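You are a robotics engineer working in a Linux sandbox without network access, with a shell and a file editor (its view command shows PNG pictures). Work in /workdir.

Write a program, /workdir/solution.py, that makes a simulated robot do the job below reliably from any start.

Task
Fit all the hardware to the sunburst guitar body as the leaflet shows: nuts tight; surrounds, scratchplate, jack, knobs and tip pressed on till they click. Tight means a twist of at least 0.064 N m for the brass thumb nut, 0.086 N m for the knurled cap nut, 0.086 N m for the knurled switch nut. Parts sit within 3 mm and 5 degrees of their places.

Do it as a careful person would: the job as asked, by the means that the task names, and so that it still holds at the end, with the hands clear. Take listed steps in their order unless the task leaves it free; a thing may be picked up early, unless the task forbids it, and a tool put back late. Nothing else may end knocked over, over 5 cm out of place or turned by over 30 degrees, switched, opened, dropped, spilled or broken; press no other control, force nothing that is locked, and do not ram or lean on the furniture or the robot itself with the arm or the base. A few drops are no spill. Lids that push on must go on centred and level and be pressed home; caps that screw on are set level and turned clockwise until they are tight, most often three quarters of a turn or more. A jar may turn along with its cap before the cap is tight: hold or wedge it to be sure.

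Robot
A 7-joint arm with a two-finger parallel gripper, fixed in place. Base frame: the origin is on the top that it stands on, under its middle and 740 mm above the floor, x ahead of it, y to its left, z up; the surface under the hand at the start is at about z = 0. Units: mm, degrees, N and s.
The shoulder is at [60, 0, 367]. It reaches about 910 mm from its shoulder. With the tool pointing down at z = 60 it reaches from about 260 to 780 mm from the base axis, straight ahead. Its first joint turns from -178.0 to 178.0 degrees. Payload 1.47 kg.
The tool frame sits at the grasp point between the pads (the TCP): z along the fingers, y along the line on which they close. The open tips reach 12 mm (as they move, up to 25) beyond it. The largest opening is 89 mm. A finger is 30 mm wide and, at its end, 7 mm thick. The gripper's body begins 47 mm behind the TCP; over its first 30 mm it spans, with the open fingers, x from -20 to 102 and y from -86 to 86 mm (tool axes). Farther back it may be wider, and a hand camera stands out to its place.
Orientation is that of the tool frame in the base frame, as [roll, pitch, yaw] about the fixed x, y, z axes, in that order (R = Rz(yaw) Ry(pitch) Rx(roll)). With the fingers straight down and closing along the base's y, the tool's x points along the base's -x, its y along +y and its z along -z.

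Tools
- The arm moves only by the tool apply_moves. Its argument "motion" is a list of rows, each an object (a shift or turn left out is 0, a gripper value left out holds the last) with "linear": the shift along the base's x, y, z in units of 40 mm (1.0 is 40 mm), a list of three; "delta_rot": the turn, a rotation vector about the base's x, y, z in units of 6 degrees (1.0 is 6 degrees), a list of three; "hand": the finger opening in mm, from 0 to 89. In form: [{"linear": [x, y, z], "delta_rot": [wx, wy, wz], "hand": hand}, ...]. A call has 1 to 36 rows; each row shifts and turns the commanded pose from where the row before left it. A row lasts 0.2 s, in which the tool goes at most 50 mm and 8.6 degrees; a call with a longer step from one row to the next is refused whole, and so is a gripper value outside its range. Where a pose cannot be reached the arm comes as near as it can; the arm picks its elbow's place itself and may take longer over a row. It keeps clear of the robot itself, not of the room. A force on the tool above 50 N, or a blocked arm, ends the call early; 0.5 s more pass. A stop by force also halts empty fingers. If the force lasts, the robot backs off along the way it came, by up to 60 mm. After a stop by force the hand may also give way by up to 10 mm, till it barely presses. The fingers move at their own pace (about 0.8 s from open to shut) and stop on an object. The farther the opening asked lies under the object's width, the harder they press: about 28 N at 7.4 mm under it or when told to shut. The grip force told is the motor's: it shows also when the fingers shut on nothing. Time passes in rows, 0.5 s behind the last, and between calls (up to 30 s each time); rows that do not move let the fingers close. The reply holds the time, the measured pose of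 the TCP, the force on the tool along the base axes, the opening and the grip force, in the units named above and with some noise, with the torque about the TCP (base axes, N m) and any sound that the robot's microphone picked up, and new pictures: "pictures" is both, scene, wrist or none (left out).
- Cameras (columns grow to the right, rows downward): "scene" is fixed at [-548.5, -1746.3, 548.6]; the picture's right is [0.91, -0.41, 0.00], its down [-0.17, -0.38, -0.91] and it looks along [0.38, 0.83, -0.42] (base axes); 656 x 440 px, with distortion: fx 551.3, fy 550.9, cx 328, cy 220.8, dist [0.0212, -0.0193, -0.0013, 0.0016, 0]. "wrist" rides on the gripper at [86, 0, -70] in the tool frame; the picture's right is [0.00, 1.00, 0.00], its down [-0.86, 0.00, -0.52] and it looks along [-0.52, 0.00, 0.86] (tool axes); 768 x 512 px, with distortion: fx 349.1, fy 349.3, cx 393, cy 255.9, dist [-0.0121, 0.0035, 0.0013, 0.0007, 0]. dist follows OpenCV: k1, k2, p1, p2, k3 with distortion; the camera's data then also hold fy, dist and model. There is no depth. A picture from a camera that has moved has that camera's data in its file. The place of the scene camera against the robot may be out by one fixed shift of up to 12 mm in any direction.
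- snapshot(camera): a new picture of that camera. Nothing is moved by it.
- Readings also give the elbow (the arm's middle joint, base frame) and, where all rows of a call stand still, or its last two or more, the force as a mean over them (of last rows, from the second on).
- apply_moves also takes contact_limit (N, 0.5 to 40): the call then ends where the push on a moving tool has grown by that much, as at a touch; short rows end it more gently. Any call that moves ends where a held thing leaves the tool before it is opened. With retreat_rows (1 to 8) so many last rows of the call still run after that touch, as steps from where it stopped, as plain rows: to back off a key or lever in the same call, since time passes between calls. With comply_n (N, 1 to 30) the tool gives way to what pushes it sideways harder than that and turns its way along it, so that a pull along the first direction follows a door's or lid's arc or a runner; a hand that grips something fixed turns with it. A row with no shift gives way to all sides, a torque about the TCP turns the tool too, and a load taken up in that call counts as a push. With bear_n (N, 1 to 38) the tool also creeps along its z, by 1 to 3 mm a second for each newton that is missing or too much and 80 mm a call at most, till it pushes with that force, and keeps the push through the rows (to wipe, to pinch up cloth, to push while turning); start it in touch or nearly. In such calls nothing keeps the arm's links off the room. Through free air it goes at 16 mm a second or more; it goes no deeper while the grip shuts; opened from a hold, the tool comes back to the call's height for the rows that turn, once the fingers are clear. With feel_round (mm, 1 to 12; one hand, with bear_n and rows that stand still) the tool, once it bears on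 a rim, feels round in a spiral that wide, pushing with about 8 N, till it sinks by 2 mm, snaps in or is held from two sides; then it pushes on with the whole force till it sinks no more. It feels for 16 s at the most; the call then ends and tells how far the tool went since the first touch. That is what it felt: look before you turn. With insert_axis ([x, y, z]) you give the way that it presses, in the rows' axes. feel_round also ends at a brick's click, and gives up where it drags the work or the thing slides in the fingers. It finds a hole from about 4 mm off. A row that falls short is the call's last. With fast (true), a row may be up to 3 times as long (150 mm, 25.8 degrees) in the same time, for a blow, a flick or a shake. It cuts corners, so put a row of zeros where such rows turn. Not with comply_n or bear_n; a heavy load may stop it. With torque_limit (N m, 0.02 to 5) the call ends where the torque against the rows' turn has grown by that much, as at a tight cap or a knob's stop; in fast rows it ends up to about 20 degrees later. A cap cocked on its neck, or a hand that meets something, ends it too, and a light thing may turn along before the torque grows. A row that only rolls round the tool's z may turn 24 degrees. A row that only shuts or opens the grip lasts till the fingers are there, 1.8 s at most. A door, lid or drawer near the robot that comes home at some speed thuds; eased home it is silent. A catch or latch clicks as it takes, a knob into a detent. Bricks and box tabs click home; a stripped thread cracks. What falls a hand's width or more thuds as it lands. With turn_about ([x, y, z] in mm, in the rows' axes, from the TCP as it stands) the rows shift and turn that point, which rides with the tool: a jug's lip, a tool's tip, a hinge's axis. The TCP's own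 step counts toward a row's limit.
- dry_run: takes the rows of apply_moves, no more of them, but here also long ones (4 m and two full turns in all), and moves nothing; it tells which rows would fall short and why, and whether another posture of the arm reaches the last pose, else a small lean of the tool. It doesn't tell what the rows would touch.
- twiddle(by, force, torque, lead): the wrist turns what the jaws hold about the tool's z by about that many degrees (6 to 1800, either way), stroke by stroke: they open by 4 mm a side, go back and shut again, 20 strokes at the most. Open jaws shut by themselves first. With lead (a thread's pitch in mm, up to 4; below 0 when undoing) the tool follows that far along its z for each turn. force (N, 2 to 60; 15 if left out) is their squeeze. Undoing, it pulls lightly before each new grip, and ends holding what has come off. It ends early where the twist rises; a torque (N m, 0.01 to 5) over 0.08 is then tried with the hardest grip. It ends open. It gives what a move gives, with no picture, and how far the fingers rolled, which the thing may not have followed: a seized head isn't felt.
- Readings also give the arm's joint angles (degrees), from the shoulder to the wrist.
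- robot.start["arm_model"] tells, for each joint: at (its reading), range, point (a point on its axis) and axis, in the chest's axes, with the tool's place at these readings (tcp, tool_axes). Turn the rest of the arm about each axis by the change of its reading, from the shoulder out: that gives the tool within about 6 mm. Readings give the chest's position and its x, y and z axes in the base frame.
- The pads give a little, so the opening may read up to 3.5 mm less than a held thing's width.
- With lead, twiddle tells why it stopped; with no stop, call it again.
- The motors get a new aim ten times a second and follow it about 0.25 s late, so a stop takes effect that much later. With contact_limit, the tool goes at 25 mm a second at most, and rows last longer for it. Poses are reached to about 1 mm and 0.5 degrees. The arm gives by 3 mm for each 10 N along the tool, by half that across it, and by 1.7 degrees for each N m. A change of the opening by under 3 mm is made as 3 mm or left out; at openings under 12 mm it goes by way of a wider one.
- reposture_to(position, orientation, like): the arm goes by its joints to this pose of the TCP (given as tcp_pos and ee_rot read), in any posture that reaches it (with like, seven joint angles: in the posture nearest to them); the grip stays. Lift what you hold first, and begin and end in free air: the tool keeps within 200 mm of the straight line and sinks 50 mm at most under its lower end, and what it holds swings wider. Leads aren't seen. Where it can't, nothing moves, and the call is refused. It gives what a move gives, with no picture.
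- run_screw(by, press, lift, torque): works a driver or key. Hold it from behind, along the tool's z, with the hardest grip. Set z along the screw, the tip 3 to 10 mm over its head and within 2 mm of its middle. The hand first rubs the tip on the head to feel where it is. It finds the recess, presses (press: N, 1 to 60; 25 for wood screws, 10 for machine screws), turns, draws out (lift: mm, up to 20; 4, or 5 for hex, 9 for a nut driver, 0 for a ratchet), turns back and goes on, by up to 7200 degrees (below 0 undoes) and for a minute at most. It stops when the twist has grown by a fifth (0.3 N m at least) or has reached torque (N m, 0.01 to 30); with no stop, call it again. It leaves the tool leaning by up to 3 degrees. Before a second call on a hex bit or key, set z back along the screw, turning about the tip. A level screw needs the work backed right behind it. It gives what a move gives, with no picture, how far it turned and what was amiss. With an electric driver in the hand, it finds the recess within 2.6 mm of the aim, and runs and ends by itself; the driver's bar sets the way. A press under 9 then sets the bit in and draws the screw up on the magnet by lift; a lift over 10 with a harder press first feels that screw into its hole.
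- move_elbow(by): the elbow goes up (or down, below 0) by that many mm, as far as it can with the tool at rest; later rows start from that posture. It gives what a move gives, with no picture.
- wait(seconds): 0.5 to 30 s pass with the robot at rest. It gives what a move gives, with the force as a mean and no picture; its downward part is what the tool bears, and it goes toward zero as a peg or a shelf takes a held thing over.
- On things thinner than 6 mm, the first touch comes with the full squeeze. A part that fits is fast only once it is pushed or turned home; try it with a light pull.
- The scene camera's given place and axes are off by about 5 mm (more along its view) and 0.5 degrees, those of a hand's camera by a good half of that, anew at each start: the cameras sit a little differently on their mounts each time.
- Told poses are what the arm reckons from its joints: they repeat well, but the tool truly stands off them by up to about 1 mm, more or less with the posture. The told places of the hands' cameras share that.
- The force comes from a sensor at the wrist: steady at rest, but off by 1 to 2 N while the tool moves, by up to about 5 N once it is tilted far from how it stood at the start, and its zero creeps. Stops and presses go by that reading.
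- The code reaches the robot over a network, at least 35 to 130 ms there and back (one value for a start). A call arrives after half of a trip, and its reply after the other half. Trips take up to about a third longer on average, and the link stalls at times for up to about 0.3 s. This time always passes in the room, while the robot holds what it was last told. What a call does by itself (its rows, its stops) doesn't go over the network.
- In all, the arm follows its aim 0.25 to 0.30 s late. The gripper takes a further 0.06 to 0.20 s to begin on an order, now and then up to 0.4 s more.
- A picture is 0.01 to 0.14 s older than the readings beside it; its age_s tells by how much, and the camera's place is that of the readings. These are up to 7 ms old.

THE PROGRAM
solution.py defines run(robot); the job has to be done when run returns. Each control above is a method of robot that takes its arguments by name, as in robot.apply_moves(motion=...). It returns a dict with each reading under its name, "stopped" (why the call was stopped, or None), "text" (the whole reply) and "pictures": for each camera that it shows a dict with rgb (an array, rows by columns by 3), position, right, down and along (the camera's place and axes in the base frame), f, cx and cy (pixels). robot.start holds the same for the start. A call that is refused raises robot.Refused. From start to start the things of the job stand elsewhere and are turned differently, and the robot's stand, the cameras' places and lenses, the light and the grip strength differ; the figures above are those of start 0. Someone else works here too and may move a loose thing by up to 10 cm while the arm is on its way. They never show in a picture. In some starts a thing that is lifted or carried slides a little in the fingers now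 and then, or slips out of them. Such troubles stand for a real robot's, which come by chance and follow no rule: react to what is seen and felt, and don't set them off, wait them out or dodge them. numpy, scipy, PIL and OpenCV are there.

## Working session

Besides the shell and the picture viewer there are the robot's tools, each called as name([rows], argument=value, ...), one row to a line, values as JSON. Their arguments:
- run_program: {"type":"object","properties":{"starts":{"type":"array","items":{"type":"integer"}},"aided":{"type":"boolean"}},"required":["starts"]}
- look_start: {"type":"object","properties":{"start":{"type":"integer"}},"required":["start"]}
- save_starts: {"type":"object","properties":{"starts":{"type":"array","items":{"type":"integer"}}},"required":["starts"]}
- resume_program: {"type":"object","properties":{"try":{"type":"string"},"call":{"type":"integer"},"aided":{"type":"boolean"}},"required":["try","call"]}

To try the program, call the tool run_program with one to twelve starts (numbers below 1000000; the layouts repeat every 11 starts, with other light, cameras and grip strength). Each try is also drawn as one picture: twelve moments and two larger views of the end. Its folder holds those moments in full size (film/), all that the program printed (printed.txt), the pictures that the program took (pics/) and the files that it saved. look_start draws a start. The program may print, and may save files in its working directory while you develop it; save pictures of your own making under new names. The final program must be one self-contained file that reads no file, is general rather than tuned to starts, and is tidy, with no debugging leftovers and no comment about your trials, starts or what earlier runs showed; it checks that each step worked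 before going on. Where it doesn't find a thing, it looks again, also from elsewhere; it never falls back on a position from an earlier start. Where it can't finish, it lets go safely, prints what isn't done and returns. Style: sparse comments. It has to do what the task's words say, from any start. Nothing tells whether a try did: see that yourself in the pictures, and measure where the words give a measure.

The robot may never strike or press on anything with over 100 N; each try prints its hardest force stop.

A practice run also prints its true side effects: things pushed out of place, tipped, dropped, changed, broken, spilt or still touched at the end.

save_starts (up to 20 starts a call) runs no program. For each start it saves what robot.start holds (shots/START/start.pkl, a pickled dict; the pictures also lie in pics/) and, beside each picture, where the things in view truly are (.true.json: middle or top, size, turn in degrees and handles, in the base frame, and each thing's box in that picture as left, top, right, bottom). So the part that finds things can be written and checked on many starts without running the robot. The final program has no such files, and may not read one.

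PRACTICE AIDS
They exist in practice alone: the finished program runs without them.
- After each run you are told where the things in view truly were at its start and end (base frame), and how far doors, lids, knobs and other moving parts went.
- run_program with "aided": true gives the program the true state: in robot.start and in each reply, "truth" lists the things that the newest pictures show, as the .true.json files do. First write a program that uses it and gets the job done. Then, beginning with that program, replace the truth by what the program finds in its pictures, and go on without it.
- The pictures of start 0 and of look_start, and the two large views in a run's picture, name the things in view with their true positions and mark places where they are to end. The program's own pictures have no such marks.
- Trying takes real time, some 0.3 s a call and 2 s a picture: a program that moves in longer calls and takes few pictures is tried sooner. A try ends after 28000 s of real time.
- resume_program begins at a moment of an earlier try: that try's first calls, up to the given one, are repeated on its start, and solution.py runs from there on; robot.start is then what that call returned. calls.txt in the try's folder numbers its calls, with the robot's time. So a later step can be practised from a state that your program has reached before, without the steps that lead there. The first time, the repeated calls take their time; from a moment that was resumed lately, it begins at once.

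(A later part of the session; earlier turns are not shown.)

```bash
cd /workdir; cat src/d_find.py src/d_search.py
```

```text
# ---------------------------------------------------------------- finding the guitar, calibrating the camera

def plane(frame, x_range, y_range, z, cell):
    x, y = np.meshgrid(np.arange(*x_range, cell), np.arange(*y_range, cell))
    return frame(np.stack([x, y, np.full(x.shape, float(z))], -1))


def body_guesses(views):
    """Likely poses of a bright sheet with dark cavities on a dark mat."""
    cell, half = 4., 280
    grid = plane(Pose(), (-600, 900), (-800, 900), TOP, cell)
    red, seen = np.zeros((2,) + grid.shape[:2], np.float32)
    for view in views:
        pixels = view.project(grid)
        clear = view.clearance(pixels) > 1
        red += np.log(np.minimum(view.sample(pixels, view.rgb)[..., 0], 170) + 20.) * clear
        seen += clear
    red = np.where(seen > 0, red / np.maximum(seen, 1), red.sum() / seen.sum()).astype(np.float32)
    regions = ((2, [box(400, 280, 8, -4)]), (0, [BODY]), (1, [BODY * 0.8]), (3, CAVITIES))
    guesses = []
    for yaw in range(0, 360, 3):
        labels = np.zeros((int(2 * half / cell) + 1,) * 2, np.uint8)
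        for label, outlines in regions:
            for outline in outlines:
                corners = (outline @ turn(Z, yaw)[:2, :2].T + half) / cell
                cv2.fillPoly(labels, [np.round(corners * 16).astype(np.int32)], label, shift=4)
        template = sum(weight * (labels == n) / (labels == n).sum() for n, weight in ((1, 1), (2, -0.4), (3, -0.6)))
        _, score, _, (i, j) = cv2.minMaxLoc(cv2.filter2D(red, -1, template.astype(np.float32)))
        guesses.append((score, yaw, grid[j, i]))
    peaks = [guess for i, guess in enumerate(guesses) if guess[0] >= max(guesses[i - 1][0], guesses[(i + 1) % 120][0])]
    return [flat(*point, yaw) for _, yaw, point in sorted(peaks, key=lambda guess: -guess[0])[:5]]


def find_body(views):
    fits = [fit(OPENINGS, guess, [view], (10, 7, 4, 3, 2), PLANAR) for guess in (body_guesses(views) if views else ())
            for view in views if view.clearance(view.project(guess.p)) > 25]
    body, score = max(fits, key=lambda found: found[1], default=(None, 0))
    return body if score > 0.5 else None


def calibrate(views, body, mount):
    """Solves for the camera's mount and the body's pose together, from views of the body's openings."""
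    state = np.r_[mount, body.p[:2], body.yaw]

    def placed(state):
        return flat(state[6], state[7], TOP, state[8])

    def errors(state, found):
        rows = [state[:3] / 3, state[3:6] * 2]
        for view, points, targets, normals, weights in found:
            view.calibrate(state[:6], mask=False)
            rows.append(((view.project(placed(state)(points)) - targets) * normals).sum(1) * weights)
        return np.concatenate(rows)

    for span in (12, 8, 5, 3, 2):
        found = []
        for view in views:
            view.calibrate(state[:6], mask=False)
            points, pixels, normals, weights = view.outline(OPENINGS, placed(state))
            if len(points) > 8:
                offsets, worth = view.match(pixels, normals, span)
                found.append((view, placed(state).local(points), pixels + normals * offsets[:, None], normals,
                              np.sqrt(weights * worth)))
        state = least_squares(errors, state, args=(found,), loss='cauchy', f_scale=span / 4, max_nfev=10).x
    miss = float(np.median(np.abs(errors(state, found))))
    for view in views:
        view.calibrate(state[:6])
    return state[:6], placed(state), miss


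# ---------------------------------------------------------------- finding the loose parts

class Part:
    def __init__(self, kind, pose, shape=None):
        self.kind, self.shape, self.pose = kind, shape or kind.shape, pose
        self.score = self.merit = 0.

    @property
    def centre(self):
        return self.pose(self.shape.centre)

    @property
    def skin(self):
        return self.pose(self.shape.skin)

    @property
    def foot(self):
        return self.pose(self.shape.points)[:, 2].min()


def nearest_views(views, point, count=4):
    seeing = [view for view in views if view.clearance(view.project(point)) > 8 * view.scale(point)]
    return sorted(seeing, key=lambda view: norm(view.pose.p - point))[:count]


def cues(points, views, white):
    """For each cue, the share of the points' looks that show it. White is the bench's own colour."""
    found = [np.zeros((0, 4))]
    for view, chosen in zip(views, points):
        pixels = view.project(chosen)
        pixels = pixels[view.clearance(pixels) > 2]
        if len(pixels):
            colour = view.sample(pixels[None], view.rgb)[0] + 5.
            red, green, blue = np.log(colour / white).T
            found.append(np.c_[blue - green < -0.33, blue - green > 0.45, red - green > 0.19, colour[:, 1] < 0.45 * view.grey])
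    found = np.vstack(found)
    return dict(zip(('warm', 'blue', 'red', 'dark'), found.sum(0) / max(len(found), 1)))


def off_colour(part, views, white):
    shape, points = part.shape, []
    for view in views:
        way = unit(part.pose.local(view.pose.p) - shape.flesh)
        facing = shape.holds(shape.flesh - 2 * way) | shape.holds(shape.flesh - way)
        facing &= ~shape.holds(shape.flesh[:, None] + way[:, None] * shape.MARCH[:, None]).any(1)
        points.append(part.pose(shape.flesh[facing]))
    shares = cues(points, views, white)
    return sum(max(low - shares[cue], shares[cue] - high, 0) for cue, (low, high) in part.kind.tints.items())


def overlap(a, b):
    """The larger share of either thing that lies within the other."""
    if norm(a.centre - b.centre) > a.shape.radius + b.shape.radius or not len(b.shape.bulk):
        return 0.
    return max(p.shape.covers(p.pose.local(q.pose(q.shape.bulk))).mean() for p, q in ((a, b), (b, a)))


class Relief:
    """The pictures' edges laid over each other on level planes, where a true edge lines up at its own height."""
    CELL, RISE, BORDER = 1.5, 2.5, 42

    def __init__(self, views, frame, x_range, y_range, tallest, supports=9):
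        self.supports, layers = supports, supports + math.ceil(tallest / self.RISE)
        pad = vec(-1, 1) * self.BORDER * self.CELL
        self.frame, self.corner = frame, vec(x_range[0] + pad[0], y_range[0] + pad[0], 0)
        knots = plane(frame, x_range + pad + 1.5 * self.CELL, y_range + pad + 1.5 * self.CELL, 0, 4 * self.CELL)
        size = 4 * np.array(knots.shape[:2])
        self.open = np.ones(size - 2 * self.BORDER, np.uint8)
        self.answers = np.zeros((8, layers, *size), np.uint8)

        def spread(values):
            return cv2.resize(values.astype(np.float32), None, fx=4, fy=4)

        patches = []
        for view in views:
            nearness = (200 / np.maximum(np.linalg.norm(knots - view.pose.p, axis=2), 170)) ** 4
            rows, columns = np.nonzero((nearness > 0.04) & (view.clearance(view.project(knots)) > 0))
            if len(rows) > 15:
                a, b, c, d = rows.min(), rows.max() + 1, columns.min(), columns.max() + 1
                patches.append((view, knots[a:b, c:d], spread(nearness[a:b, c:d]), np.s_[4 * a:4 * b, 4 * c:4 * d]))
        for k in range(layers):
            field, total = np.zeros(size, np.complex64), np.full(size, 1e-3, np.float32)
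            for view, points, weight, window in patches:
                pixels = spread(view.project(points + Z * self.RISE * k))
                sheet = view.sample(pixels)
                dx, dy = (cv2.Sobel(sheet, -1, i, 1 - i, scale=1 / 8) for i in (1, 0))
                xx, yy, xy = (cv2.transform(a * b, np.ones((1, 3), np.float32)) for a, b in ((dx, dx), (dy, dy), (dx, dy)))
                clear = weight * (view.sample(pixels, view.margin) > 4)
                field[window] += (yy - xx - 2j * xy) * (clear / (xx + yy + 9 ** 2))
                total[window] += clear
            field /= total
            for way in range(8):
                self.answers[way, k] = np.clip((field * np.complex64(np.exp(-2j * math.pi * way / 8))).real, 0, 1) * 255

    def cells(self, points):
        return np.round((points - self.corner) / [self.CELL, self.CELL, self.RISE]).astype(int)

    def erase(self, thing):
        """Takes out the edges that a known thing accounts for."""
        i, j, k = self.cells(self.frame.local(thing.pose(thing.shape.points))).T
        for answer in self.answers:
            for a, b, c in zip(np.maximum(k - 1, 0), j - 1, i - 1):
                answer[a:a + 3, b:b + 3, c:c + 3] = 0

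    def bar(self, outline, outside=False):
        corners = self.cells(self.frame.local(outline))[:, :2] - self.BORDER
        self.open &= cv2.fillPoly(np.zeros_like(self.open), [corners.astype(np.int32)], 1) == outside

    def respond(self, shape, R):
        """How well the shape, so turned, matches at each place and support; also where its origin then lies."""
        eyes = [R.T @ turn(Z, side) @ vec(130, 0, 300) for side in (45, 135, 225, 315)]
        points, tangents = (np.vstack(arrays) @ R.T for arrays in zip(*[shape.edges(eye) for eye in eyes]))
        origin = -(R @ shape.centre * [1, 1, 0] + Z * (shape.points @ R.T)[:, 2].min())
        chosen = np.random.default_rng(0).permutation(np.nonzero(np.abs(tangents[:, 2]) < 0.6)[0])[:50 + int(shape.radius)]
        cells = np.round((points[chosen] + origin) / [self.CELL, self.CELL, self.RISE]).astype(int) + [self.BORDER, self.BORDER, 0]
        ways = np.round(np.arctan2(tangents[chosen, 1], tangents[chosen, 0]) * 8 / math.pi).astype(int) % 8
        rows, columns = self.open.shape
        total = np.zeros((self.supports, rows, columns), np.uint16)
        for (i, j, k), way in zip(cells, ways):
            total += self.answers[way][k:k + self.supports, j:j + rows, i:i + columns]
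        return total, len(ways) * 255, origin

    def propose(self, shape, turns, count):
        """The best places of the shape, in any of these turns."""
        found = []
        for R in turns:
            total, full, origin = self.respond(shape, R)
            best = total.max(0) * self.open
            rows, columns = np.nonzero((best == cv2.dilate(best, np.ones((5, 5)))) & (best > 0.15 * full))
            for n in np.argsort(-best[rows, columns].astype(int))[:count]:
                j, i = rows[n], columns[n]
                spot = self.frame(self.corner + vec(i + self.BORDER, j + self.BORDER, 0) * self.CELL + Z * self.RISE * total[:, j, i].argmax())
                found.append((best[j, i] / full, spot, Pose(spot + self.frame.R @ origin, self.frame.R @ R)))
        kept = []
        for guess in sorted(found, key=lambda guess: -guess[0]):
            if len(kept) < count and all(norm((guess[1] - other[1])[:2]) > 4 for other in kept):
                kept.append(guess)
        return [guess[2] for guess in kept]


def turns(kind, tilt):
    if kind.period:
        return [turn(Z, yaw) for yaw in range(0, kind.period, 5)]
    return [turn(Z, side) @ turn(Y, tilt) for side in range(0, 360, 360 if tilt % 180 == 0 else 45 if tilt < 45 else 15)]


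def refine(part, views, loose, spans=(5, 4, 3, 2, 2), others=()):
    """Fits the part to the pictures; unless it is loose it keeps its tilt."""
    if part.kind.period:
        spins = np.eye(3) if loose else [Z]
    else:
        spins = part.pose.R.T[:2] if loose else np.zeros((0, 3))
    free = np.vstack([np.eye(6)[:3], np.c_[np.zeros((len(spins), 3)), spins]])
    part.pose, part.score = fit(part.shape, part.pose, views, spans, free, others, (0.05,) * 3 + (0.02,) * 3)
    return part


def polish(part, views, fallen=False):
    """Fits a part afresh from many starts. It counts as level unless a tilt fits clearly better; a long one only after a fall."""
    kind, centre = part.kind, part.centre
    if kind.period:
        R = turn(Z, part.pose.yaw)
        slopes = [(side, 14) for side in range(0, 360, 90)] + [(heading(part.pose.axis), part.pose.tilt)]
        ways = [(R, R @ step, False) for step in (0 * X, 4 * X, -4 * X, 5 * Y, -5 * Y)]
        ways += [(turn(turn(Z, side) @ Y, tilt) @ R, 0, True) for side, tilt in slopes if fallen]
    else:
        slopes = [(heading(part.pose.axis), part.pose.tilt)]
        for tilt in kind.tilts:
            slopes += [(0, tilt)] if tilt % 180 == 0 else itertools.product(range(0, 360, 60 if tilt < 45 else 30), (tilt - 8, tilt + 7))
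        ways = [(turn(Z, side) @ turn(Y, tilt), 0, 1 < tilt < 179) for side, tilt in slopes]
    starts = [(Pose(centre + step - R @ part.shape.centre, R), loose) for R, step, loose in ways]
    guesses = [(refine(Part(kind, pose), views, loose, (8, 6, 4)), loose) for pose, loose in starts]
    guesses.sort(key=lambda guess: -guess[0].score - (not guess[1]))
    guesses = [(refine(guess, views, loose, (4, 3, 2, 2)), loose) for guess, loose in guesses[:8]]
    best = max(guesses, key=lambda guess: guess[0].score * (7 < guess[0].pose.tilt < 173 if guess[1] else 1.12))[0]
    if not kind.period:
        best.pose.R = turn(Z, heading(best.pose.axis)) @ turn(Y, best.pose.tilt)
    return best


def appraise(part, views, white):
    """A part's merit grows with the share and the length of its edges that are found, in the right colours."""
    length = np.mean([view.outline(part.shape, part.pose)[3].sum() for view in views] or [0]) * part.shape.spacing
    part.merit = (part.score - 0.2 - off_colour(part, views, white)) * length ** 0.3
    return part


def scan(relief, views, white, wanted, fallen, known, floor):
    """Finds the wanted kinds, the plainest first. No part lies within another, nor above the floor without a bearer."""
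    wanted, found = list(wanted), []

    def free(part, most):
        return all(overlap(part, other) < most for other in known + found)

    def borne(part):
        return part.foot < floor + 6 or any(other.shape.covers(other.pose.local(part.skin - Z * depth)).any()
                                            for other in known + found if other.shape in (TRAY, SCRATCHPLATE) for depth in (1.5, 4))

    for thing in known:
        relief.erase(thing)
    for least in (1.3, 0.7, 0.15):
        guesses = []
        for kind in [form for kind in dict.fromkeys(wanted) for form in [kind] + kind.toppled * (kind in fallen)]:
            for tilt in kind.tilts:
                likely = (Part(kind, pose) for pose in relief.propose(kind.shape, turns(kind, tilt), 50))
                likely = (part for part in likely if free(part, 0.35)
                          and off_colour(part, nearest_views(views, part.centre), white) < 0.25)
                for part in itertools.islice(likely, 4 * wanted.count(kind.upright) + 4):
                    near = nearest_views(views, part.centre)
                    appraise(refine(part, near, tilt % 180 != 0 or (kind.period and kind.upright in fallen)), near, white)
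                    part.merit -= 0.08 * (tilt != 0) + 0.4 * (tilt > 45 and kind.tints is PALE)
                    guesses.append(part)
        for part in sorted(guesses, key=lambda part: -part.merit):
            if part.merit > least + 0.7 * (not borne(part)) and part.kind.upright in wanted and free(part, 0.2):
                wanted.remove(part.kind.upright)
                found.append(part)
                relief.erase(part)
    return found
```

```bash
cd /workdir; cat src/e_arm.py src/f_bench.py
```

```text
# ---------------------------------------------------------------- the arm

def pointing(yaw, lean=0.):
    """Fingers down, the camera on the side of that heading; a lean swings the tips to that side."""
    return turn(Z, yaw) @ turn(Y, -lean) @ np.diag([1., -1, -1])


def facing(R):
    """The heading and the lean that pointing would need to turn the tool so."""
    return heading(np.cross(Z, R[:, 1])), math.degrees(math.atan2(R[2, 0], -R[2, 2]))


def azimuth(point):
    return heading(point - SHOULDER)


def viewpoint(target, distance, yaw, slant):
    """The tool's pose from which the camera sees the target from that heading, so far off the vertical."""
    R = pointing(yaw, 31.2 - slant)
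    return Pose(target - R @ (View.NOMINAL.p + View.NOMINAL.axis * distance), R)


def finger_boxes(width, shut=None):
    """Lower and upper corners of the blocks that one finger fills as it closes from width to shut."""
    shut = width if shut is None else shut
    tip, inner, outer = reach(min(max(shut, 18), width)), shut / 2, width / 2
    return vec([(-15, inner, tip - 20), (15, outer + 7, tip)], [(-15.5, inner, tip - 44), (15.5, outer + 13, tip - 16)])


def hand_boxes(width):
    return vec([(-19, 0, -50), (19, width / 2 + 23, reach(width) - 42)], [(-22, 0, -80), (102, 50, -52)],
               [(-22, 0, -80), (22, min(86, width / 2 + 50), -40)], [(-40, 0, -150), (102, 55, -77)],
               [(-46, 0, -290), (46, 46, -150)])


def box_gap(points, boxes):
    """How far the nearest point lies outside the boxes and their mirror images; below zero, how deep inside."""
    if not len(points):
        return 99.
    q = np.array([points[:, 0], np.abs(points[:, 1]), points[:, 2]], np.float32)
    boxes = boxes.astype(np.float32)[..., None]
    out = np.maximum(boxes[:, 0] - q, q - boxes[:, 1])
    deepest = out.max(1).min()
    return float(deepest if deepest < 0 else np.sqrt((np.maximum(out, 0) ** 2).sum(1).min()))


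def box_corners(boxes):
    corners = boxes[:, list(itertools.product((0, 1), repeat=3)), [0, 1, 2]].reshape(-1, 3)
    return np.vstack([corners, corners * [1, -1, 1]])


class Arm:
    def __init__(self, robot):
        self.robot, self.clicks, self.blocks, self.stalls = robot, 0, 0, 0
        self.read(robot.start)
        self.mount = np.zeros(6)
        model, chest = robot.start['arm_model'], vec(*robot.start['chest position'])
        self.home, self.limits = np.array(model['at']), np.array(model['range'])
        self.pivots, self.axes = model['point'] + chest, unit(np.array(model['axis']))
        self.home_pose = Pose(model['tcp'] + chest, np.array(model['tool_axes']).T)

    def read(self, reply):
        self.reply = reply
        self.pose = Pose(reply['tcp_pos'], Rotation.from_euler('xyz', reply['ee_rot'], degrees=True).as_matrix())
        self.joints, self.width = np.array(reply['joint angles']), reply['width']
        self.force = np.array(reply.get('mean force', reply['wrist_force']))
        self.clicks += bool(re.search('heard:.*(snap|click)', reply.get('text', '')))
        self.blocks += 'blocked' in (reply.get('stopped') or '')
        self.stalls += bool(reply.get('stopped'))
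        return reply

    def forward(self, joints):
        """The tool's pose, the joints' pivots and axes, and how the tool moves with each joint."""
        moved, pivots, axes = Pose(), [], []
        for pivot, axis, change in zip(self.pivots, self.axes, joints - self.home):
            pivots.append(moved(pivot))
            axes.append(moved.R @ axis)
            R = from_rotvec(axis * change)
            moved = moved @ Pose(pivot - R @ pivot, R)
        pose, pivots, axes = moved @ self.home_pose, np.array(pivots), np.array(axes)
        return pose, pivots, axes, np.vstack([np.cross(axes, pose.p - pivots).T / 200, axes.T])

    def solve(self, pose, joints, elbow=None):
        """Joint angles near these for the pose, or None. Elbow is a direction, and how far along it the elbow should lie."""
        for count in range(0 if elbow else 8, 36):
            at, pivots, axes, slope = self.forward(joints)
            error = np.r_[(pose.p - at.p) / 200, cv2.Rodrigues(pose.R @ at.R.T)[0].ravel()]
            if count < 8:
                error = np.r_[error, (elbow[1] - (pivots[3] - SHOULDER) @ elbow[0]) / 200]
                slope = np.vstack([slope, np.cross(axes, pivots[3] - pivots) @ elbow[0] / 200 * (np.arange(7) < 3)])
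            elif np.abs(error).max() < 2e-3:
                return joints
            step = slope.T @ np.linalg.solve(slope @ slope.T + 1e-3 * np.eye(len(error)), error)
            joints = np.clip(joints + np.degrees(step) / max(1, np.abs(step).max() / 0.4), *(self.limits + [4, -4]).T)
        return None

    def posture(self, pose, swing=0.):
        """Joint angles for the pose with the elbow up and so far to the right, and the forearm little twisted; or None."""
        side, bend = azimuth(pose.p - 200 * pose.axis), np.clip(swing / 2, -60, 60)
        roll, found = np.clip(wrap(side - facing(pose.R)[0] + bend / 2), -170, 170), []
        for wrist in (55, -30):
            joints = self.solve(pose, vec(side - bend, 15 + abs(swing) / 10, bend, 120, -bend, wrist, roll), (turn(Z, side - 90) @ X, swing))
            if joints is not None and abs(joints[4]) < 125 and abs(joints[2]) < 50 + 0.7 * abs(swing):
                found.append(joints)
            if found and abs(found[-1][4]) < 80:
                break
        return min(found, key=lambda joints: abs(joints[4]), default=None)

    def links(self, joints):
        """The tool's pose and points along the middle of the arm."""
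        pose, pivots, axes, _ = self.forward(joints)
        knots = vec(pivots[1], pivots[2], pivots[3], pivots[4] - 342 * axes[4], pivots[4], pivots[6] - 97 * axes[6])
        return pose, np.vstack([np.linspace(a, b, 2 + int(norm(b - a) / 40))[1:] for a, b in zip(knots, knots[1:])])

    @staticmethod
    def rows(start, poses, stride=45., swivel=8.4):
        rows = []
        for pose in poses:
            shift, spin = pose.p - start.p, rotvec(pose.R @ start.R.T)
            count = max(1, math.ceil(norm(shift) / stride), math.ceil(norm(spin) / swivel))
            rows += [{'linear': (shift / count / 40).tolist(), 'delta_rot': (spin / count / 6).tolist()}
                     for _ in range(count)]
            start = pose
        return rows

    def move(self, *poses, stride=45., **options):
        """Goes through the poses in straight lines; tells whether it got to the last."""
        rows = self.rows(self.pose, poses, stride)
        for i in range(0, len(rows), 36):
            if self.read(self.robot.apply_moves(motion=rows[i:i + 36], **options))['stopped']:
                return False
        return norm(poses[-1].p - self.pose.p) + 2 * norm(rotvec(poses[-1].R @ self.pose.R.T)) < 8

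    def rise(self, height):
        return self.move(self.pose.shifted(Z * height), stride=20)

    def lift(self, z, force=15.):
        """Goes straight up to that height, or till it meets something."""
        self.touch(self.pose.shifted(Z * max(z - self.pose.p[2], 0)), force, 5)

    def haul(self, step):
        """Shifts the tool against a load, under which it lags behind its aim, and ends relaxed."""
        start, sent, way = self.pose.p, 0., unit(step)
        for _ in range(3):
            rest = min((start + step - self.pose.p) @ way, norm(step) + 25 - sent)
            if rest > 2:
                self.move(self.pose.shifted(way * rest), stride=5, contact_limit=36)
                sent += rest
                if self.reply['stopped']:
                    return
        self.move(self.pose.shifted(self.pose.p - start - way * sent), stride=6)

    def hand(self, opening):
        self.read(self.robot.apply_moves(motion=[{'hand': float(np.clip(opening, 0, 89))}]))

    def touch(self, goal, force=4., stride=2.):
        """Goes slowly to the goal, or till it meets something."""
        return self.move(goal, stride=stride, contact_limit=force)

    def feel(self):
        """Feels round under the tool for a way further down."""
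        self.read(self.robot.apply_moves(motion=[{}] * 3, bear_n=8, feel_round=4, insert_axis=[0, 0, -1]))

    def grind(self, force, *angles):
        """Turns the tool to each of these angles in turn while it bears down with that force."""
        self.move(*[Pose(self.pose.p, turn(Z, a) @ self.pose.R) for a in angles], bear_n=force)

    def twist(self, degrees, pitch, torque):
        """Turns a nut clockwise; tells whether it came tight."""
        return 'twist' in (self.read(self.robot.twiddle(by=degrees, force=15, lead=pitch, torque=torque))['stopped'] or '')

    def jump(self, joints, pose):
        """Goes by the joints to a pose that these angles reach."""
        try:
            reply = self.robot.reposture_to(position=pose.p.tolist(), like=joints.tolist(),
                                            orientation=Rotation.from_matrix(pose.R).as_euler('xyz', degrees=True).tolist())
        except self.robot.Refused:
            return False
        return not self.read(reply)['stopped']

    def look(self):
        """A picture with the arm at rest."""
        picture = self.read(self.robot.apply_moves(motion=[{}], pictures='wrist'))['pictures']['wrist']
        return View(picture, self.width, self.mount)


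# ---------------------------------------------------------------- the bench
# Its frame is that of the guitar as first found, lowered to the bench top.

def easel(x0, x1):
    x, t = np.meshgrid(np.linspace(x0, x1, 45), np.linspace(0, 1, 35))
    face = np.stack([x, 155 + 193 * t, 268 * t], -1)
    return np.vstack([face.reshape(-1, 3)] + [face[::2, i] * [1, 1, k] for i in (0, -1) for k in (0.1, 0.3, 0.5, 0.7, 0.85)])


def hollowed(skin):
    for outline in CAVITIES:
        skin = np.vstack([skin[~within(skin, outline)], prism(0, -16, outline, 3), level(resample(outline, 2)[0], -8)])
    return skin


STAND = np.vstack(STAND_BLOCKS)
BACK_WALL, LEFT_WALL, EASEL = 356., -520., easel(-211, 226)
MAT, LEAFLET, CARTONS = box(412, 312, 14, -1), box(440, 212, 7, 255), box(240, 125, 562, 298)
PLUGS, LEADS, LANE = [box(150, 34, 604, v) for v in (-159, 3)], box(200, 196, 585, -78), box(200, 280, -290)
FURNITURE = np.vstack([EASEL, easel(690, 1100), prism(0, 45, CARTONS, 8), prism(0, 60, box(300, 330, 875, -10), 15)]
                      + [prism(0, 22, outline, 5) for outline in PLUGS])
MAT_SKIN, BODY_SKIN = prism(0, 3, MAT, 3), hollowed(prism(3 - TOP, 0, BODY, 3))
TRAY_PLACE = flat(369.4, -48.5, 0)


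def mast_gap(links):
    return np.linalg.norm(links[:, :2] - MAST, axis=1).min() - 95


def ring(side, radius, z):
    return flat(*SHOULDER[:2], 0, np.clip(side, -110, 95)) @ Pose((radius, 0, z), pointing(0))


class Bench:
    """What is known to be where, and how the arm gets about among it."""

    def __init__(self, arm):
        self.arm, self.fixed, self.easel = arm, STAND, STAND[:0]
        self.frame = self.body = self.tray = self.held = None
        self.loose, self.fitted, self.trail, self.dead_ends = [], [], [], []

    def settle(self, body):
        self.body, self.frame = body, flat(*body.p[:2], 0, body.yaw)
        self.fixed, self.easel = np.vstack([STAND, self.frame(FURNITURE)]), self.frame(EASEL)

    def mounted(self):
        """What stands on the guitar, in its frame."""
        return FIXTURES + [(seat.kind.shape, seat.place) for seat in self.fitted]

    def things(self, without=None):
        return [thing for thing in self.loose + [self.tray] if thing and thing is not without]

    def cloud(self, point, radius, without=None, body=None):
        """Points on everything near that point."""
        body = body or self.body
        cloud = np.vstack([self.fixed, self.frame(MAT_SKIN), body(BODY_SKIN)] + [thing.skin for thing in self.things(without)]
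                          + [body(pose(shape.skin)) for shape, pose in self.mounted()])
        return cloud[np.linalg.norm((cloud - point)[:, :2], axis=1) < radius]

    def bulk(self):
        """Points on the big things, the guitar counted with its hardware."""
        if self.body is None:
            return self.fixed
        return np.vstack([self.fixed, self.body(BODY_SKIN[::7] + [0, 0, 30])])

    @contextlib.contextmanager
    def holding(self, part):
        """Plans as if the hand held this part."""
        held, self.held = self.held, part
        try:
            yield
        finally:
            self.held = held

    def wall_gap(self, points):
        if self.frame is None:
            return 99.
        u, v, _ = self.frame.local(points).T
        return min(u.min() - LEFT_WALL, BACK_WALL - v.max())

    def hand_gaps(self, pose, width, *clouds):
        """How far the hand, with what it holds, stays off the bench top, the walls and each cloud."""
        boxes = np.vstack([hand_boxes(width), finger_boxes(width)])
        corners = pose(box_corners(boxes))
        if self.held:
            skin = self.held.skin
            corners = np.vstack([corners, pose(skin[::5])])
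            skin[:, 1] = np.abs(skin[:, 1])
            boxes = np.vstack([boxes, [[skin.min(0), skin.max(0)]]])
        near = [cloud[np.linalg.norm(cloud - pose([0, 0, -110]), axis=1) < 240] for cloud in clouds]
        return vec(corners[:, 2].min(), self.wall_gap(corners), *[box_gap(pose.local(cloud), boxes) for cloud in near])

    def hand_gap(self, pose, width, cloud, floor=30.):
        return (self.hand_gaps(pose, width, cloud) - (floor, 0, 0)).min()

    def easel_gap(self, pose, width):
        """The hand's gap to the leaflet's easel and to the walls."""
        return self.hand_gaps(pose, width, self.easel)[1:].min()

    def arm_gap(self, links):
        if np.unwrap(np.arctan2(*(links[:, :2] - MAST).T[::-1])).min() < math.radians(-160):
            return -99.
        gap = min(mast_gap(links), np.linalg.norm(links[-4:] - SHOULDER, axis=1).min() - 120, links[4:, 2].min() - 100)
        if self.frame is not None:
            _, v, z = self.frame.local(links).T
            gap = min(gap, self.wall_gap(links) - 60, np.maximum(z - 268, 0.58 * z - 0.81 * (v - 155)).min() - 60)
        return gap

    def stance(self, *poses):
        """Joint angles for the first pose, from which the arm stays clear on its way through the others."""
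        arm, best, most = self.arm, None, -12.
        for swing in (0, 40, -40, 100, 140, -100, -140, 200):
            first = joints = arm.posture(poses[0], swing)
            gap = -99 if first is None or any(np.abs(first - end).max() < 12 for end in self.dead_ends) else 99
            for pose in poses if gap > 0 else ():
                before, joints = joints, arm.solve(pose, joints)
                if joints is None or joints[3] > (176 if best is not None or not swing else 165):
                    gap = -99
                    break
                gap = min(gap, self.arm_gap(arm.links(joints)[1]), 70 - np.abs(joints - before).max())
            if gap > most + 5:
                best, most = first, gap
            if most > 10 or (best is None and swing == -40 and gap == -99 and azimuth(poses[0].p) < 100):
                break
        return best

    def swing_check(self):
        """A test of whether the arm keeps off everything while its joints run evenly from one posture to another.

        A gap may be as small as at either end; that to the light easel has to grow with the way gone.
        """
        arm, cloud = self.arm, self.bulk()

        @functools.cache
        def stage(joints):
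            pose, links = arm.links(vec(*joints))
            return pose.p, vec(*self.hand_gaps(pose, arm.width, cloud, self.easel), self.arm_gap(links))

        def clear(start, end):
            ends, count = [stage(tuple(start)), stage(tuple(end))], 2 + int(np.abs(end - start).max() / 5)
            (a, _), (b, _) = ends
            for n in sorted(range(1, count), key=lambda n: (-(n & -n), n)):
                point, gaps = stage(tuple(start + (end - start) * n / count))
                least = np.minimum(*[there - 4 + vec(0, 0, 0, 0.2, 0) * norm(point - p) for p, there in ends])
                if (norm(np.cross(point - a, unit(b - a + 1e-3))) > 170 or point[2] < min(a[2], b[2]) - 35
                        or (gaps < np.minimum((55, 25, 25, 55, 0), least)).any()):
                    return False
            return True

        return clear

    def waypoints(self, *ends):
        """Stops in free air between two (joints, pose): drawn back from either, and on rings round the robot."""
        arm, stops = self.arm, []
        here, there = (azimuth(pose.p) for _, pose in ends)
        for joints, pose in ends:
            side, frame = azimuth(pose.p), self.frame or Pose()
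            aside = frame.R @ (np.sign(frame.local(pose.p)[0]) * 60, -30, 40) if side < 100 else turn(Z, side - 50) @ (100, 0, 40)
            for step in (70 * Z, 160 * Z, 130 * unit(ring(side, 390, 300).p - pose.p), frame.R @ (0, -110, 70), aside):
                stops.append((arm.solve(pose.shifted(step), joints), pose.shifted(step)))
            if abs(joints[2]) > 30:
                for pose in (ring(near, 460, 190) for near in min(side, 95) + vec(0, -40, 40)):
                    stops += [(arm.posture(pose, swing * np.sign(joints[2])), pose) for swing in (0, 100)]
        for pose in (ring(side, 390, z) for side in (here, (here + there) / 2, there) for z in (220, 380)):
            stops.append((arm.posture(pose), pose))
        cloud = self.bulk()
        return [(joints, pose) for joints, pose in stops if joints is not None and joints[3] < 176
                and self.hand_gap(pose, arm.width, cloud) > 25 and self.arm_gap(arm.links(joints)[1]) > -12]

    def route(self, goal, joints, refused):
        """The shortest clear chain of (joints, pose) from here to the goal, without the refused legs; or None."""
        clear, stops = self.swing_check(), [(joints, goal), (self.arm.joints, self.arm.pose)]

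        def length(a, b):
            return np.abs(stops[a][0] - stops[b][0]).max() + 60 * (a != b)

        queue, reached = [(0., 0., (1, 0))], {0}
        while queue:
            _, gone, chain = heapq.heappop(queue)
            start, end = stops[chain[0]][0], stops[chain[1]][0]
            if chain[0] not in reached and not any(np.abs(leg - (start, end)).max() < 6 for leg in refused) and clear(start, end):
                if chain[0] == 1:
                    return [stops[n] for n in chain[1:]]
                reached.add(chain[0])
            elif len(stops) == 2:
                stops += self.waypoints(*stops[::-1])
                chain, gone = (0,), 0.
                if len(stops) == 2:
                    break
            else:
                continue
            for n in set(range(len(stops))) - reached:
                far = gone + length(n, chain[0])
                heapq.heappush(queue, (far + length(n, 1), far, (n,) + chain))
        return None

    def follow(self, goal, joints):
        """Takes the best route to the goal that the arm accepts."""
        arm, refused, stalls = self.arm, [], self.arm.stalls
        while len(refused) < 6 and arm.stalls == stalls:
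            stops = self.route(goal, joints, refused)
            if not stops:
                break
            for stop in stops:
                here = arm.joints, arm.pose
                if not arm.jump(*stop):
                    refused.append(vec(here[0], stop[0]))
                    break
                self.trail = self.trail[-12:] + [here]
            else:
                return True
        return False

    def retrace(self, cramped):
        """Goes back the way that the arm came, for as long as its posture is cramped."""
        arm = self.arm
        while self.trail and cramped():
            joints, pose = self.trail.pop()
            if self.hand_gap(pose, arm.width, self.bulk()) > 15 and self.swing_check()(arm.joints, joints):
                arm.jump(joints, pose)

    def twisted(self):
        return abs(self.arm.joints[2]) > 40 or abs(self.arm.joints[4]) > 80

    def untwist(self):
        """Gets out of a twisted posture: the way it came or, failing that, straight into the open."""
        arm = self.arm
        self.retrace(self.twisted)
        if self.twisted() and mast_gap(arm.links(arm.joints)[1]) > 30:
            open_air = ring(azimuth(arm.pose.p), 420, 320)
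            poses = Pose((*arm.pose.p[:2], 320), arm.pose.R), Pose(open_air.p, arm.pose.R), open_air
            if all(self.easel_gap(pose, arm.width) > 25 for pose in poses):
                arm.move(*poses, stride=5, contact_limit=15)

    def travel(self, goal, joints=None):
        """Goes through free air to the goal; tells whether it got there."""
        arm = self.arm
        joints = self.stance(goal) if joints is None else joints
        if joints is None:
            return False
        self.retrace(lambda: mast_gap(arm.links(arm.joints)[1]) < 30)
        if self.follow(goal, joints):
            return True
        if self.twisted():
            self.untwist()
            return self.follow(goal, joints)
        return False

    def in_sight(self, eye, target):
        cloud, way = self.fixed, unit(eye - target)
        along = (cloud - target) @ way
        between = (along > 15) & (along < norm(eye - target))
        return not (np.linalg.norm(cloud[between] - target - along[between, None] * way, axis=1) < 14).any()

    def look_at(self, target, distance, wishes, unlike=()):
        """A picture of the target from the first of the wished (roll, slant) pairs that the arm can take."""
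        cloud = self.bulk()
        for roll, slant in wishes:
            pose = viewpoint(target, distance, azimuth(target) + roll, slant)
            eye = pose(View.NOMINAL.p)
            if (all(angle(eye - target, view.pose.p - target) > 22 for view in unlike) and self.easel_gap(pose, self.arm.width) > 35
                    and self.hand_gap(pose, self.arm.width, cloud) > 20 and self.in_sight(eye, target) and self.travel(pose)):
                return self.arm.look()
        return None

    def look_round(self, target, distance, rolls, slant=30):
        """Pictures of the target from several sides, as near to these as the arm can get."""
        views = []
        for roll in rolls:
            wishes = sorted(itertools.product(range(-165, 166, 15), range(10, 61, 10)),
                            key=lambda wish: abs(wrap(wish[0] - roll)) + 2 * abs(wish[1] - slant))
            view = self.look_at(target, distance, wishes, views) or self.look_at(target, distance + 90, wishes, views)
            views += [view] * bool(view)
        return views
```

```bash
cd /workdir; cat src/g_scout.py src/h_grips.py
```

```text
# ---------------------------------------------------------------- looking for things

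class Scout(Bench):
    white = seen = lost = None
    fallen = ()

    def find_guitar(self):
        arm, views, body = self.arm, [], None
        arm.rise(430 - arm.pose.p[2])
        for sides in ((10, 60), (35, -30, 100), (-80, 130)):
            for side in sides:
                if self.travel(viewpoint(SHOULDER * [1, 1, 0] + turn(Z, side) @ X * 440, 560, side, 0)):
                    views.append(arm.look())
            body = find_body(views)
            if body:
                break
        if not body:
            raise GiveUp('the guitar body is not to be seen')
        self.settle(body)
        views = [self.look_at(body([30, 0, 0]), distance, [(roll * k, slant + more) for k in (1, 0.7) for more in (0, -10, 10)])
                 for distance, roll, slant in ((290, -100, 31), (230, -50, 20), (300, 0, 40), (330, 0, 8), (230, 50, 20), (290, 100, 31))]
        arm.mount, body, _ = calibrate([view for view in views if view], body, arm.mount)
        self.settle(body)

    def survey(self, offset=0.):
        """Pictures of the whole bench top, as far as the arm reaches."""
        spots = plane(self.frame, (-370 + offset, 560), (-340 + offset, 300), 0, 150).reshape(-1, 3)
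        local = self.frame.local(spots)
        radius = np.linalg.norm((spots - SHOULDER)[:, :2], axis=1)
        spots = spots[((np.abs(local[:, 0]) > 190) | (local[:, 1] < -170)) & (radius > 110) & (radius < 800)]
        spots = [spot for spot in spots if abs(azimuth(spot)) < 145]
        wishes = [(roll, slant) for slant in (15, 25, 5, 35, -8, 45, -20) for roll in (0, 30, -30, 60, -60)]
        spots = sorted(spots, key=azimuth, reverse=azimuth(self.arm.pose.p) > azimuth(self.frame.p))
        views = [self.look_at(spot, 270, wishes) for spot in spots]
        return [view for view in views if view]

    def missing(self):
        present = [thing.kind.upright for thing in self.loose + self.fitted]
        return [kind for kind in KINDS.values() for _ in range(kind.count - present.count(kind))]

    def search(self, views, wanted, point=None, half=0.):
        """Scans the pictures for parts on the bench and on the guitar: all over, or round a point."""
        u, v, _ = (0, 0, 0) if point is None else self.frame.local(point)
        window = (vec(-470, 580), vec(-400, 340)) if point is None else (u + vec(-half, half), v + vec(-half, half))
        tallest = 40 if any(kind.toppled for kind in self.fallen) else 30
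        relief = Relief(views, self.frame, *window, tallest)
        for outline in (self.body(level(BODY, 0)), self.frame(level(LEAFLET, 0)), self.frame(level(CARTONS, 0))):
            relief.bar(outline)
        found = scan(relief, views, self.white, wanted, self.fallen, self.things(), 0)
        if point is not None and within(self.body.local([point]), BODY * (1 + half / 100))[0]:
            relief = Relief(views, self.frame.shifted(Z * (TOP - 17.5)), *window, tallest, supports=17)
            relief.bar(self.body(level(BODY, 0)), outside=True)
            known = [Part(None, self.body @ pose, shape) for shape, pose in self.mounted()]
            found += scan(relief, views, self.white, wanted, self.fallen, self.things() + known, TOP + 25)
        found.sort(key=lambda part: -part.merit)
        kinds = [part.kind.upright for part in found]
        return [part for n, part in enumerate(found) if kinds[:n].count(kinds[n]) < wanted.count(kinds[n])]

    def take_stock(self, offset=0.):
        self.arm.hand(89)
        views = self.survey(offset)
        if self.white is None:
            self.white = np.median(np.vstack([view.rgb[::8, ::8].reshape(-1, 3) for view in views]), 0) + 5
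        middle = (self.frame @ TRAY_PLACE).p
        views += self.look_round(middle, 220, (-70, 70), 25)
        pose, score = fit(TRAY, self.frame @ TRAY_PLACE, nearest_views(views, middle, 8), (10, 6, 4, 3, 2), np.eye(6)[[0, 1, 2, 5]])
        self.tray = Part(None, flat(*pose.p[:2], 0, pose.yaw), TRAY) if score > 0.2 else None
        self.loose = []
        self.loose = self.search(views, self.missing())

    def ground(self, part):
        """Sets the part down on the face that it is seen to rest on."""
        faces = [0, 3, TOP, TOP - 16] + [10, 17] * bool(self.tray)
        faces += [other.foot + other.shape.high[2] for other in self.loose
                  if other.kind.period and norm(other.centre - part.centre) < other.shape.radius]
        if not within(self.frame.local([part.centre]), MAT)[0]:
            faces.remove(3)
        step = min((face - part.foot for face in faces), key=lambda step: abs(step + 0.5))
        part.pose = part.pose.shifted(Z * (step if abs(step + 0.5) < 2.6 else -0.5))

    def inspect(self, part):
        """Looks at a part closely and puts the result in its stead; gives None if it isn't there."""
        self.arm.hand(89)
        views = self.look_round(part.centre, 165, (-60, 0, 60))
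        self.loose.remove(part)
        found = self.search(views, [part.kind.upright], part.centre, 24)
        if not found:
            return None
        part = polish(found[0], views, part.kind.upright in self.fallen)
        if 50 < part.pose.tilt < 130:
            end = heading(part.pose.axis) - azimuth(part.centre)
            views += self.look_round(part.centre, 165, (end, end + 180), 50)
            part = polish(part, views)
        if part.score - off_colour(part, views, self.white) < 0.26:
            return None
        for other in self.loose:
            near = nearest_views(views, other.centre)
            if len(near) > 1 and norm(other.centre - part.centre) < 45 + other.shape.radius:
                better = polish(Part(other.kind, other.pose), near)
                other.pose = better.pose if better.score > 0.3 else other.pose
        self.ground(part)
        part.merit, self.seen = 9., part
        self.loose.append(part)
        return part

    def look_about(self, point, half):
        """Adds the missing parts that lie round that point."""
        self.arm.hand(89)
        self.loose += self.search(self.look_round(point, 130 + half, (-90, -30, 30, 90), 25), self.missing(), point, half)

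    def locate(self, kind, hint=None):
        """A part of that kind, freshly seen from close by."""
        for attempt in range(9):
            known = sorted((part for part in self.loose if part.kind.upright is kind), key=lambda part: -part.merit)
            if known:
                hint = known[0].centre
                part = self.inspect(known[0])
                if part:
                    return part
            if hint is not None and attempt % 3 < 2:
                self.look_about(hint, 130)
                hint = None
            else:
                self.fallen += (kind,) * (attempt > 1)
                self.take_stock(25. * (attempt % 4))
                if kind in self.missing():
                    self.look_about(self.body.p, 200)
        raise GiveUp(f'the {kind.name} is not to be seen')

    def landmarks(self, near, reach):
        """What can be seen on the guitar round that point of its frame."""
        return Group([(shape, pose) for shape, pose in self.mounted() if norm((pose.p - near)[:2]) < reach])

    def sight(self, view, near, others=()):
        """Corrects the guitar's pose by what a close picture shows round that point of its frame."""
        marks = self.landmarks(near, 110)
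        others = list(others) + [(shape, self.body @ pose) for shape, pose in marks.members if len(shape.bulk)]
        body, score = fit(marks, self.body, [view], (7, 5, 3, 2, 2), PLANAR, others, (1, 1, 1, 1, 1, 30))
        self.sighted = score
        if score < 0.15:
            raise Setback('the guitar body is not where it was')
        self.body = body

    def spot_guitar(self):
        """Finds the guitar's pose anew: near where it was or, failing that, from farther off."""
        self.arm.hand(89)
        marks = self.landmarks(np.zeros(3), 250)
        for distance in (260, 450, 260, 520, 300):
            views = self.look_round(self.body([-20, 0, 0]), distance, (-50, 50), 25)
            guesses = [self.body] + (body_guesses(views) if distance > 400 and views else [])
            starts = [guess.nudged(vec(*guess.R @ (du, dv, 0), 0, 0, spin))
                      for guess in guesses for du, dv, spin in itertools.product((0, -8, 8), (0, -8, 8), (0, -4, 4))]
            body, score = max((fit(marks, start, views, (8, 5, 3, 2), PLANAR) for start in starts), key=lambda found: found[1])
            if score > 0.25 or distance > 400:
                self.body = body
                if distance < 400:
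                    return
        raise GiveUp('the guitar body is not to be seen')


# ---------------------------------------------------------------- choosing grips

LEANS = (-34, 70)
STEADY_RADIUS = 280  # nearer to the shoulder the folded arm can't turn a nut smoothly


class Grip:
    """The tool's pose in a part's frame. A skew grip turns the part by that much as it closes.

    Where the part is to be laid down anew, lean tells how to hold the tool then.
    """

    def __init__(self, tool, opening, bite, cost, lean, skew):
        self.tool, self.opening, self.bite, self.cost, self.lean, self.skew = tool, opening, bite, cost, lean, skew

    def on(self, part):
        tool = part.pose @ self.tool
        pivot = Pose(tool([0, 0, reach(self.opening)]))
        return pivot @ Pose(R=turn(Z, self.skew)) @ pivot.inv() @ tool


class Way:
    """Poses that lead from free air to a goal, the joint angles for the first, and the opening that there is room for."""

    def __init__(self, poses, joints, opening):
        self.poses, self.joints, self.opening, self.top, self.goal = poses, joints, opening, poses[0], poses[-1]


def finger_room(tool, boxes, cloud):
    """The fingers' gap to anything, and their gap to what stands beside them."""
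    points = tool.local(cloud)
    points = points[(np.abs(points - [0, 0, 5]) < [30, boxes[:, 1, 1].max() + 12, 40]).all(1)]
    return min(box_gap(points, boxes), tool(box_corners(boxes))[:, 2].min()), box_gap(points - 5 * tool.R[2], boxes)


def layings(part, side, pitch, lean):
    """Leans of the tool for laying down a part that is gripped at this turn of the tool, with their costs; upright is best."""
    aims, most = [(pitch, min(part.kind.topple / 2, 20), 0)], LEANS[1]
    if part.kind.righting == BY_THE_ENDS:
        aims = [(pitch + (90 if side else -90), 12, 0)]
    elif part.kind.righting == END_OVER_END:
        aims, most = [(pitch + 108, 4, 0)], 75
    elif part.pose.tilt > 135:
        aims += [(wrap(pitch + quarter), 12, 12) for quarter in (90, -90)]
    options = [(np.clip(aim + off * slack, LEANS[0], most), aim, slack, cost) for aim, slack, cost in aims for off in (0, 0.6, -0.6)]
    return [(laid, cost + 5 * abs(aim - laid) / slack + abs(laid) / 30) for laid, aim, slack, cost in options
            if abs(aim - laid) <= slack] + [(lean, 25)]


def holds(part, side, pitch, lean, plain):
    """Places of the pads on the part at this turn of the tool, the firmest first: (cost, tool, bite, lean for laying)."""
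    kind, band, found = part.kind, part.kind.band, []
    middle, tip, R = band.line.mean(0), reach(band.width), pointing(side, pitch)
    depths = middle[2] - np.arange(kind.tips[0], kind.tips[1] + 0.1, 0.75) if plain else np.arange(-5.25, 11, 1.25)
    corners = box_corners(finger_boxes(band.width))
    lays = [(0, 0)] if plain else layings(part, side, pitch, lean)
    ups = vec(*[pointing(0, laid)[2] for laid, _ in lays])
    for offset, depth in itertools.product(kind.pinch[1:] if plain else (0, -4, 4, -8, 8, -12, 12), depths):
        tool = Pose(middle + R @ (-offset, 0, depth - tip), R)
        line = tool.local(band.line)
        bites = (tip - line[:, 2])[(np.abs(line[:, 0]) < 13.5) & (line[:, 2] < tip - 0.2)]
        length = len(bites) * norm(band.line[1] - band.line[0])
        if length > 1 and bites.max() > min(2.5, 0.55 * norm(band.line[-1] - band.line[0])):
            falls = np.zeros(1) if plain else (tool.local(part.shape.points) @ ups.T).min(0) - (corners @ ups.T).min(0)
            costs = [(cost + 0.6 * max(fall + 1, 0), laid) for (laid, cost), fall in zip(lays, falls) if fall < (2 if kind.topple < 40 else 7)]
            if costs:
                cost, laid = min(costs)
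                found.append((cost - 0.7 * min(length, 7) - min(bites.max(), 5) + 0.15 * abs(offset), tool, bites.max(), laid))
    return sorted(found, key=lambda hold: hold[0])


def grips(part, cloud, plain):
    """Yields grips with room for the fingers, the best first. Plain grips are those for fitting it."""
    band, queue, order = part.kind.band, [], itertools.count()
    cloud = cloud[np.linalg.norm(cloud - part.centre, axis=1) < part.shape.radius + 70]
    slides = {band.slide * share * side for share in (0, 0.5, 1) + (1.4, 1.8) * (not plain) for side in (1, -1)}
    skews = (0, 12, -12, 24, -24, 36, -36) if part.kind.period and not plain else (0,)
    pitches = part.kind.pinch[:1] if plain else range(-180, 180, 5 if 50 < part.pose.tilt < 130 else 10)
    for side, pitch in itertools.product(band.sides, pitches):
        R = part.pose.R @ pointing(side, pitch)
        yaw, lean = facing(R)
        if LEANS[0] - 1 < lean < LEANS[1] + 1 and abs(R[2, 1]) < 0.26:
            options = holds(part, side, pitch, lean, plain)
            for slide, skew in itertools.product(slides, skews) if options else ():
                base = abs(wrap(yaw - azimuth(part.centre))) / 70 + abs(lean) / 30 + 12 * abs(R[2, 1]) + 0.08 * abs(slide) + 0.4 * abs(skew)
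                heapq.heappush(queue, (base + options[0][0], next(order), base, options, turn(Z, side) @ X * slide, skew))
    while queue:
        _, _, base, options, *place = heapq.heappop(queue)
        if isinstance(options, Grip):
            yield options
            continue
        (shift, skew), best = place, None
        span = band.width / math.cos(math.radians(skew)) + 30 * math.tan(math.radians(abs(skew)))
        for cost, tool, bite, laid in options:
            if best and base + cost > best.cost:
                break
            for margin, extra in ((4.5, 0), (2.5, 3)):
                grip = Grip(tool.shifted(shift), span + 2 * margin, bite, base + cost + extra, laid, skew)
                if grip.opening < 89:
                    gap, beside = finger_room(grip.on(part), finger_boxes(grip.opening, band.width), cloud)
                    grip.cost += 1.5 * max(4 - beside, 0)
                    if gap > 0.55 and beside > 1.2 and (not best or grip.cost < best.cost):
                        best = grip
        if best:
            heapq.heappush(queue, (best.cost, next(order), 0, best))


class Planner(Scout):
    shifts = 0

    def way_down(self, tool, opening, cloud, margin=4., detours=False):
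        """The way to the tool's pose: straight down or, with detours, in from one side; None if there is none."""
        boxes, bulk = hand_boxes(opening), self.bulk()
        high = cloud[cloud[:, 2] > tool.p[2] + 8]

        def free(pose):
            return (min(box_gap(pose.local(cloud), boxes), pose(box_corners(boxes))[:, 2].min()) > margin
                    and self.hand_gap(pose, opening, high, -20) > margin)

        if not free(tool) or self.stance(tool) is None:
            return None
        asides = [turn(Z, azimuth(tool.p) + side) @ X * far for far in (25, 55) for side in (0, 45, -45, 90, -90, 135, -135, 180)]
        for aside in [0 * X] + asides * detours:
            rises = (rise for rise in range(55, 200, 15) if self.hand_gap(tool.shifted(aside + Z * rise), opening, bulk) > 24)
            poses = [tool.shifted(aside + Z * next(rises, 90)), tool]
            if aside.any():
                poses[1:1] = tool.shifted(aside + Z * 28), tool.shifted(Z * 28)
            if self.easel_gap(poses[0], opening) > 22 and all(
                    free(a.shifted((b.p - a.p) * share)) for a, b in zip(poses, poses[1:]) for share in (0, 0.25, 0.5, 0.75)):
                joints = self.stance(*poses)
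                if joints is not None:
                    return Way(poses, joints, opening)
        return None

    def way_to_seat(self, seat, tool, body=None):
        """The way that brings a part to its seat, in the best of its turns. The tool's pose is given in the part's frame."""
        body, kind = body or self.body, seat.kind
        place, opening = body @ seat.place, kind.band.width + (4 if kind.name == 'battery' else 9)
        if seat.thread and norm((place.p - SHOULDER)[:2]) < STEADY_RADIUS:
            return None
        cloud, options = self.cloud(place.p, 330, body=body), []
        boxes = finger_boxes(opening, kind.band.width)
        for spin in range(0, 360, kind.period or 15):
            goal = Pose(place.p + Z * seat.drop, place.R @ turn(Z, spin)) @ tool
            sweep = [Pose(goal.p, turn(Z, a) @ goal.R) for a in np.unique(np.linspace(-1.1, 1.1, 5) * seat.sweep)]
            beside = min(finger_room(pose, boxes, cloud)[1] for pose in sweep)
            if beside > 1.2:
                options.append((abs(wrap(facing(goal.R)[0] - azimuth(place.p))) / 50 + max(5 - beside, 0), goal, sweep))
        with self.holding(Part(kind, tool.inv())):
            for _, goal, sweep in sorted(options, key=lambda option: option[0]):
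                way = self.way_down(goal, opening, cloud)
                if way and all(self.hand_gap(pose, opening, self.fixed, -20) > 5 and self.stance(pose) is not None for pose in sweep):
                    return way
        return None

    def way_to_press(self, point, opening, body=None):
        """The way that sets the fingertips on that point of the guitar; open fingers stand across the guitar."""
        body = body or self.body
        cloud = self.cloud(point, 330, body=body)
        yaws = body.yaw + np.arange(0, 360, 180 if opening else 30)
        for yaw in sorted(yaws, key=lambda yaw: abs(wrap(yaw - azimuth(point)))):
            way = self.way_down(Pose(point + Z * reach(opening), pointing(yaw)), opening, cloud)
            if way:
                return way
        return None

    def picks(self, part, plain):
        """Yields grips on the part, the best first, each with the way to it."""
        cloud = self.cloud(part.centre, 330, part)
        for grip in grips(part, cloud, plain) if part.pose.tilt < 1 or not plain else ():
            way = self.way_down(grip.on(part), grip.opening, cloud, detours=True)
            if way:
                yield grip, way

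    def clear_spots(self, part):
        """Free places on the bench that the arm reaches with ease: near ones first, unless shifting hasn't helped so far."""
        spots = plane(self.frame, (-410, 520), (-370, 240), 0, 20).reshape(-1, 3)
        radius = np.linalg.norm((spots - SHOULDER)[:, :2], axis=1)
        spots = spots[(radius > 280) & (radius < 600) & [abs(azimuth(spot)) < 112 for spot in spots]]
        cloud = np.vstack([self.cloud(SHOULDER, 800, part)] + [self.frame(level(inside(area, 8), 0)) for area in (LEADS, LANE)])
        room = cKDTree(cloud[:, :2]).query(spots[:, :2])[0] - part.shape.radius * (1.7 if part.kind.righting == END_OVER_END else 1)
        cost = (np.abs(np.linalg.norm(spots - part.centre, axis=1) - 100 * max(self.shifts - 1, 0)) + 12 * np.maximum(55 - room, 0)
                + 3 * np.maximum(220 - cKDTree(self.easel[:, :2]).query(spots[:, :2])[0], 0))
        return [spots[n] for n in np.argsort(cost) if room[n] > 28]

    def way_to_spot(self, part, held, lean):
        """The way for laying the part down on a free place. Held is its pose in the tool's frame."""
        width = part.kind.band.width
        with self.holding(Part(part.kind, held)):
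            for spot in self.clear_spots(part)[:80:4]:
                cloud = self.cloud(spot, 330, part)
                for roll in (90, -90, 45, -45, 0, 135, -135):
                    R = pointing(azimuth(spot) + roll, lean)
                    tool = Pose(R=turn(R @ held.R @ Y, 53 * (part.kind.righting == SIDEWAYS)) @ R)
                    laid = Part(part.kind, tool @ held)
                    lowest = min(laid.foot, tool(box_corners(finger_boxes(width)))[:, 2].min())
                    tool = tool.shifted(spot - laid.centre * [1, 1, 0] - Z * lowest)
                    way = self.way_down(tool, *(width + 6, cloud, 0) if part.kind.righting == SIDEWAYS else (width + 18, cloud, 6))
                    if way:
                        return way
        return None

    def riders(self, part):
        """The loose parts that lie on this one."""
        return [other for other in self.loose if other is not part and other.centre[2] > part.centre[2]
                and sum(part.shape.holds(part.pose.local(other.skin - Z * depth)).sum() for depth in (2, 4, 6, 9, 12)) > 8]

    def neighbours(self, part):
        tree = cKDTree(part.skin[:, :2])
        gaps = [(tree.query(other.skin[:, :2])[0].min(), other) for other in self.loose if other is not part]
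        return [other for gap, other in sorted(gaps, key=lambda pair: pair[0]) if gap < 25]

    def plan_shift(self, part):
        """A grip, and the way to it, with which the part can be laid down elsewhere."""
        picks = itertools.islice(self.picks(part, False), 30)
        return next(((grip, way) for grip, way in picks if self.way_to_spot(part, grip.tool.inv(), grip.lean)), None)
```

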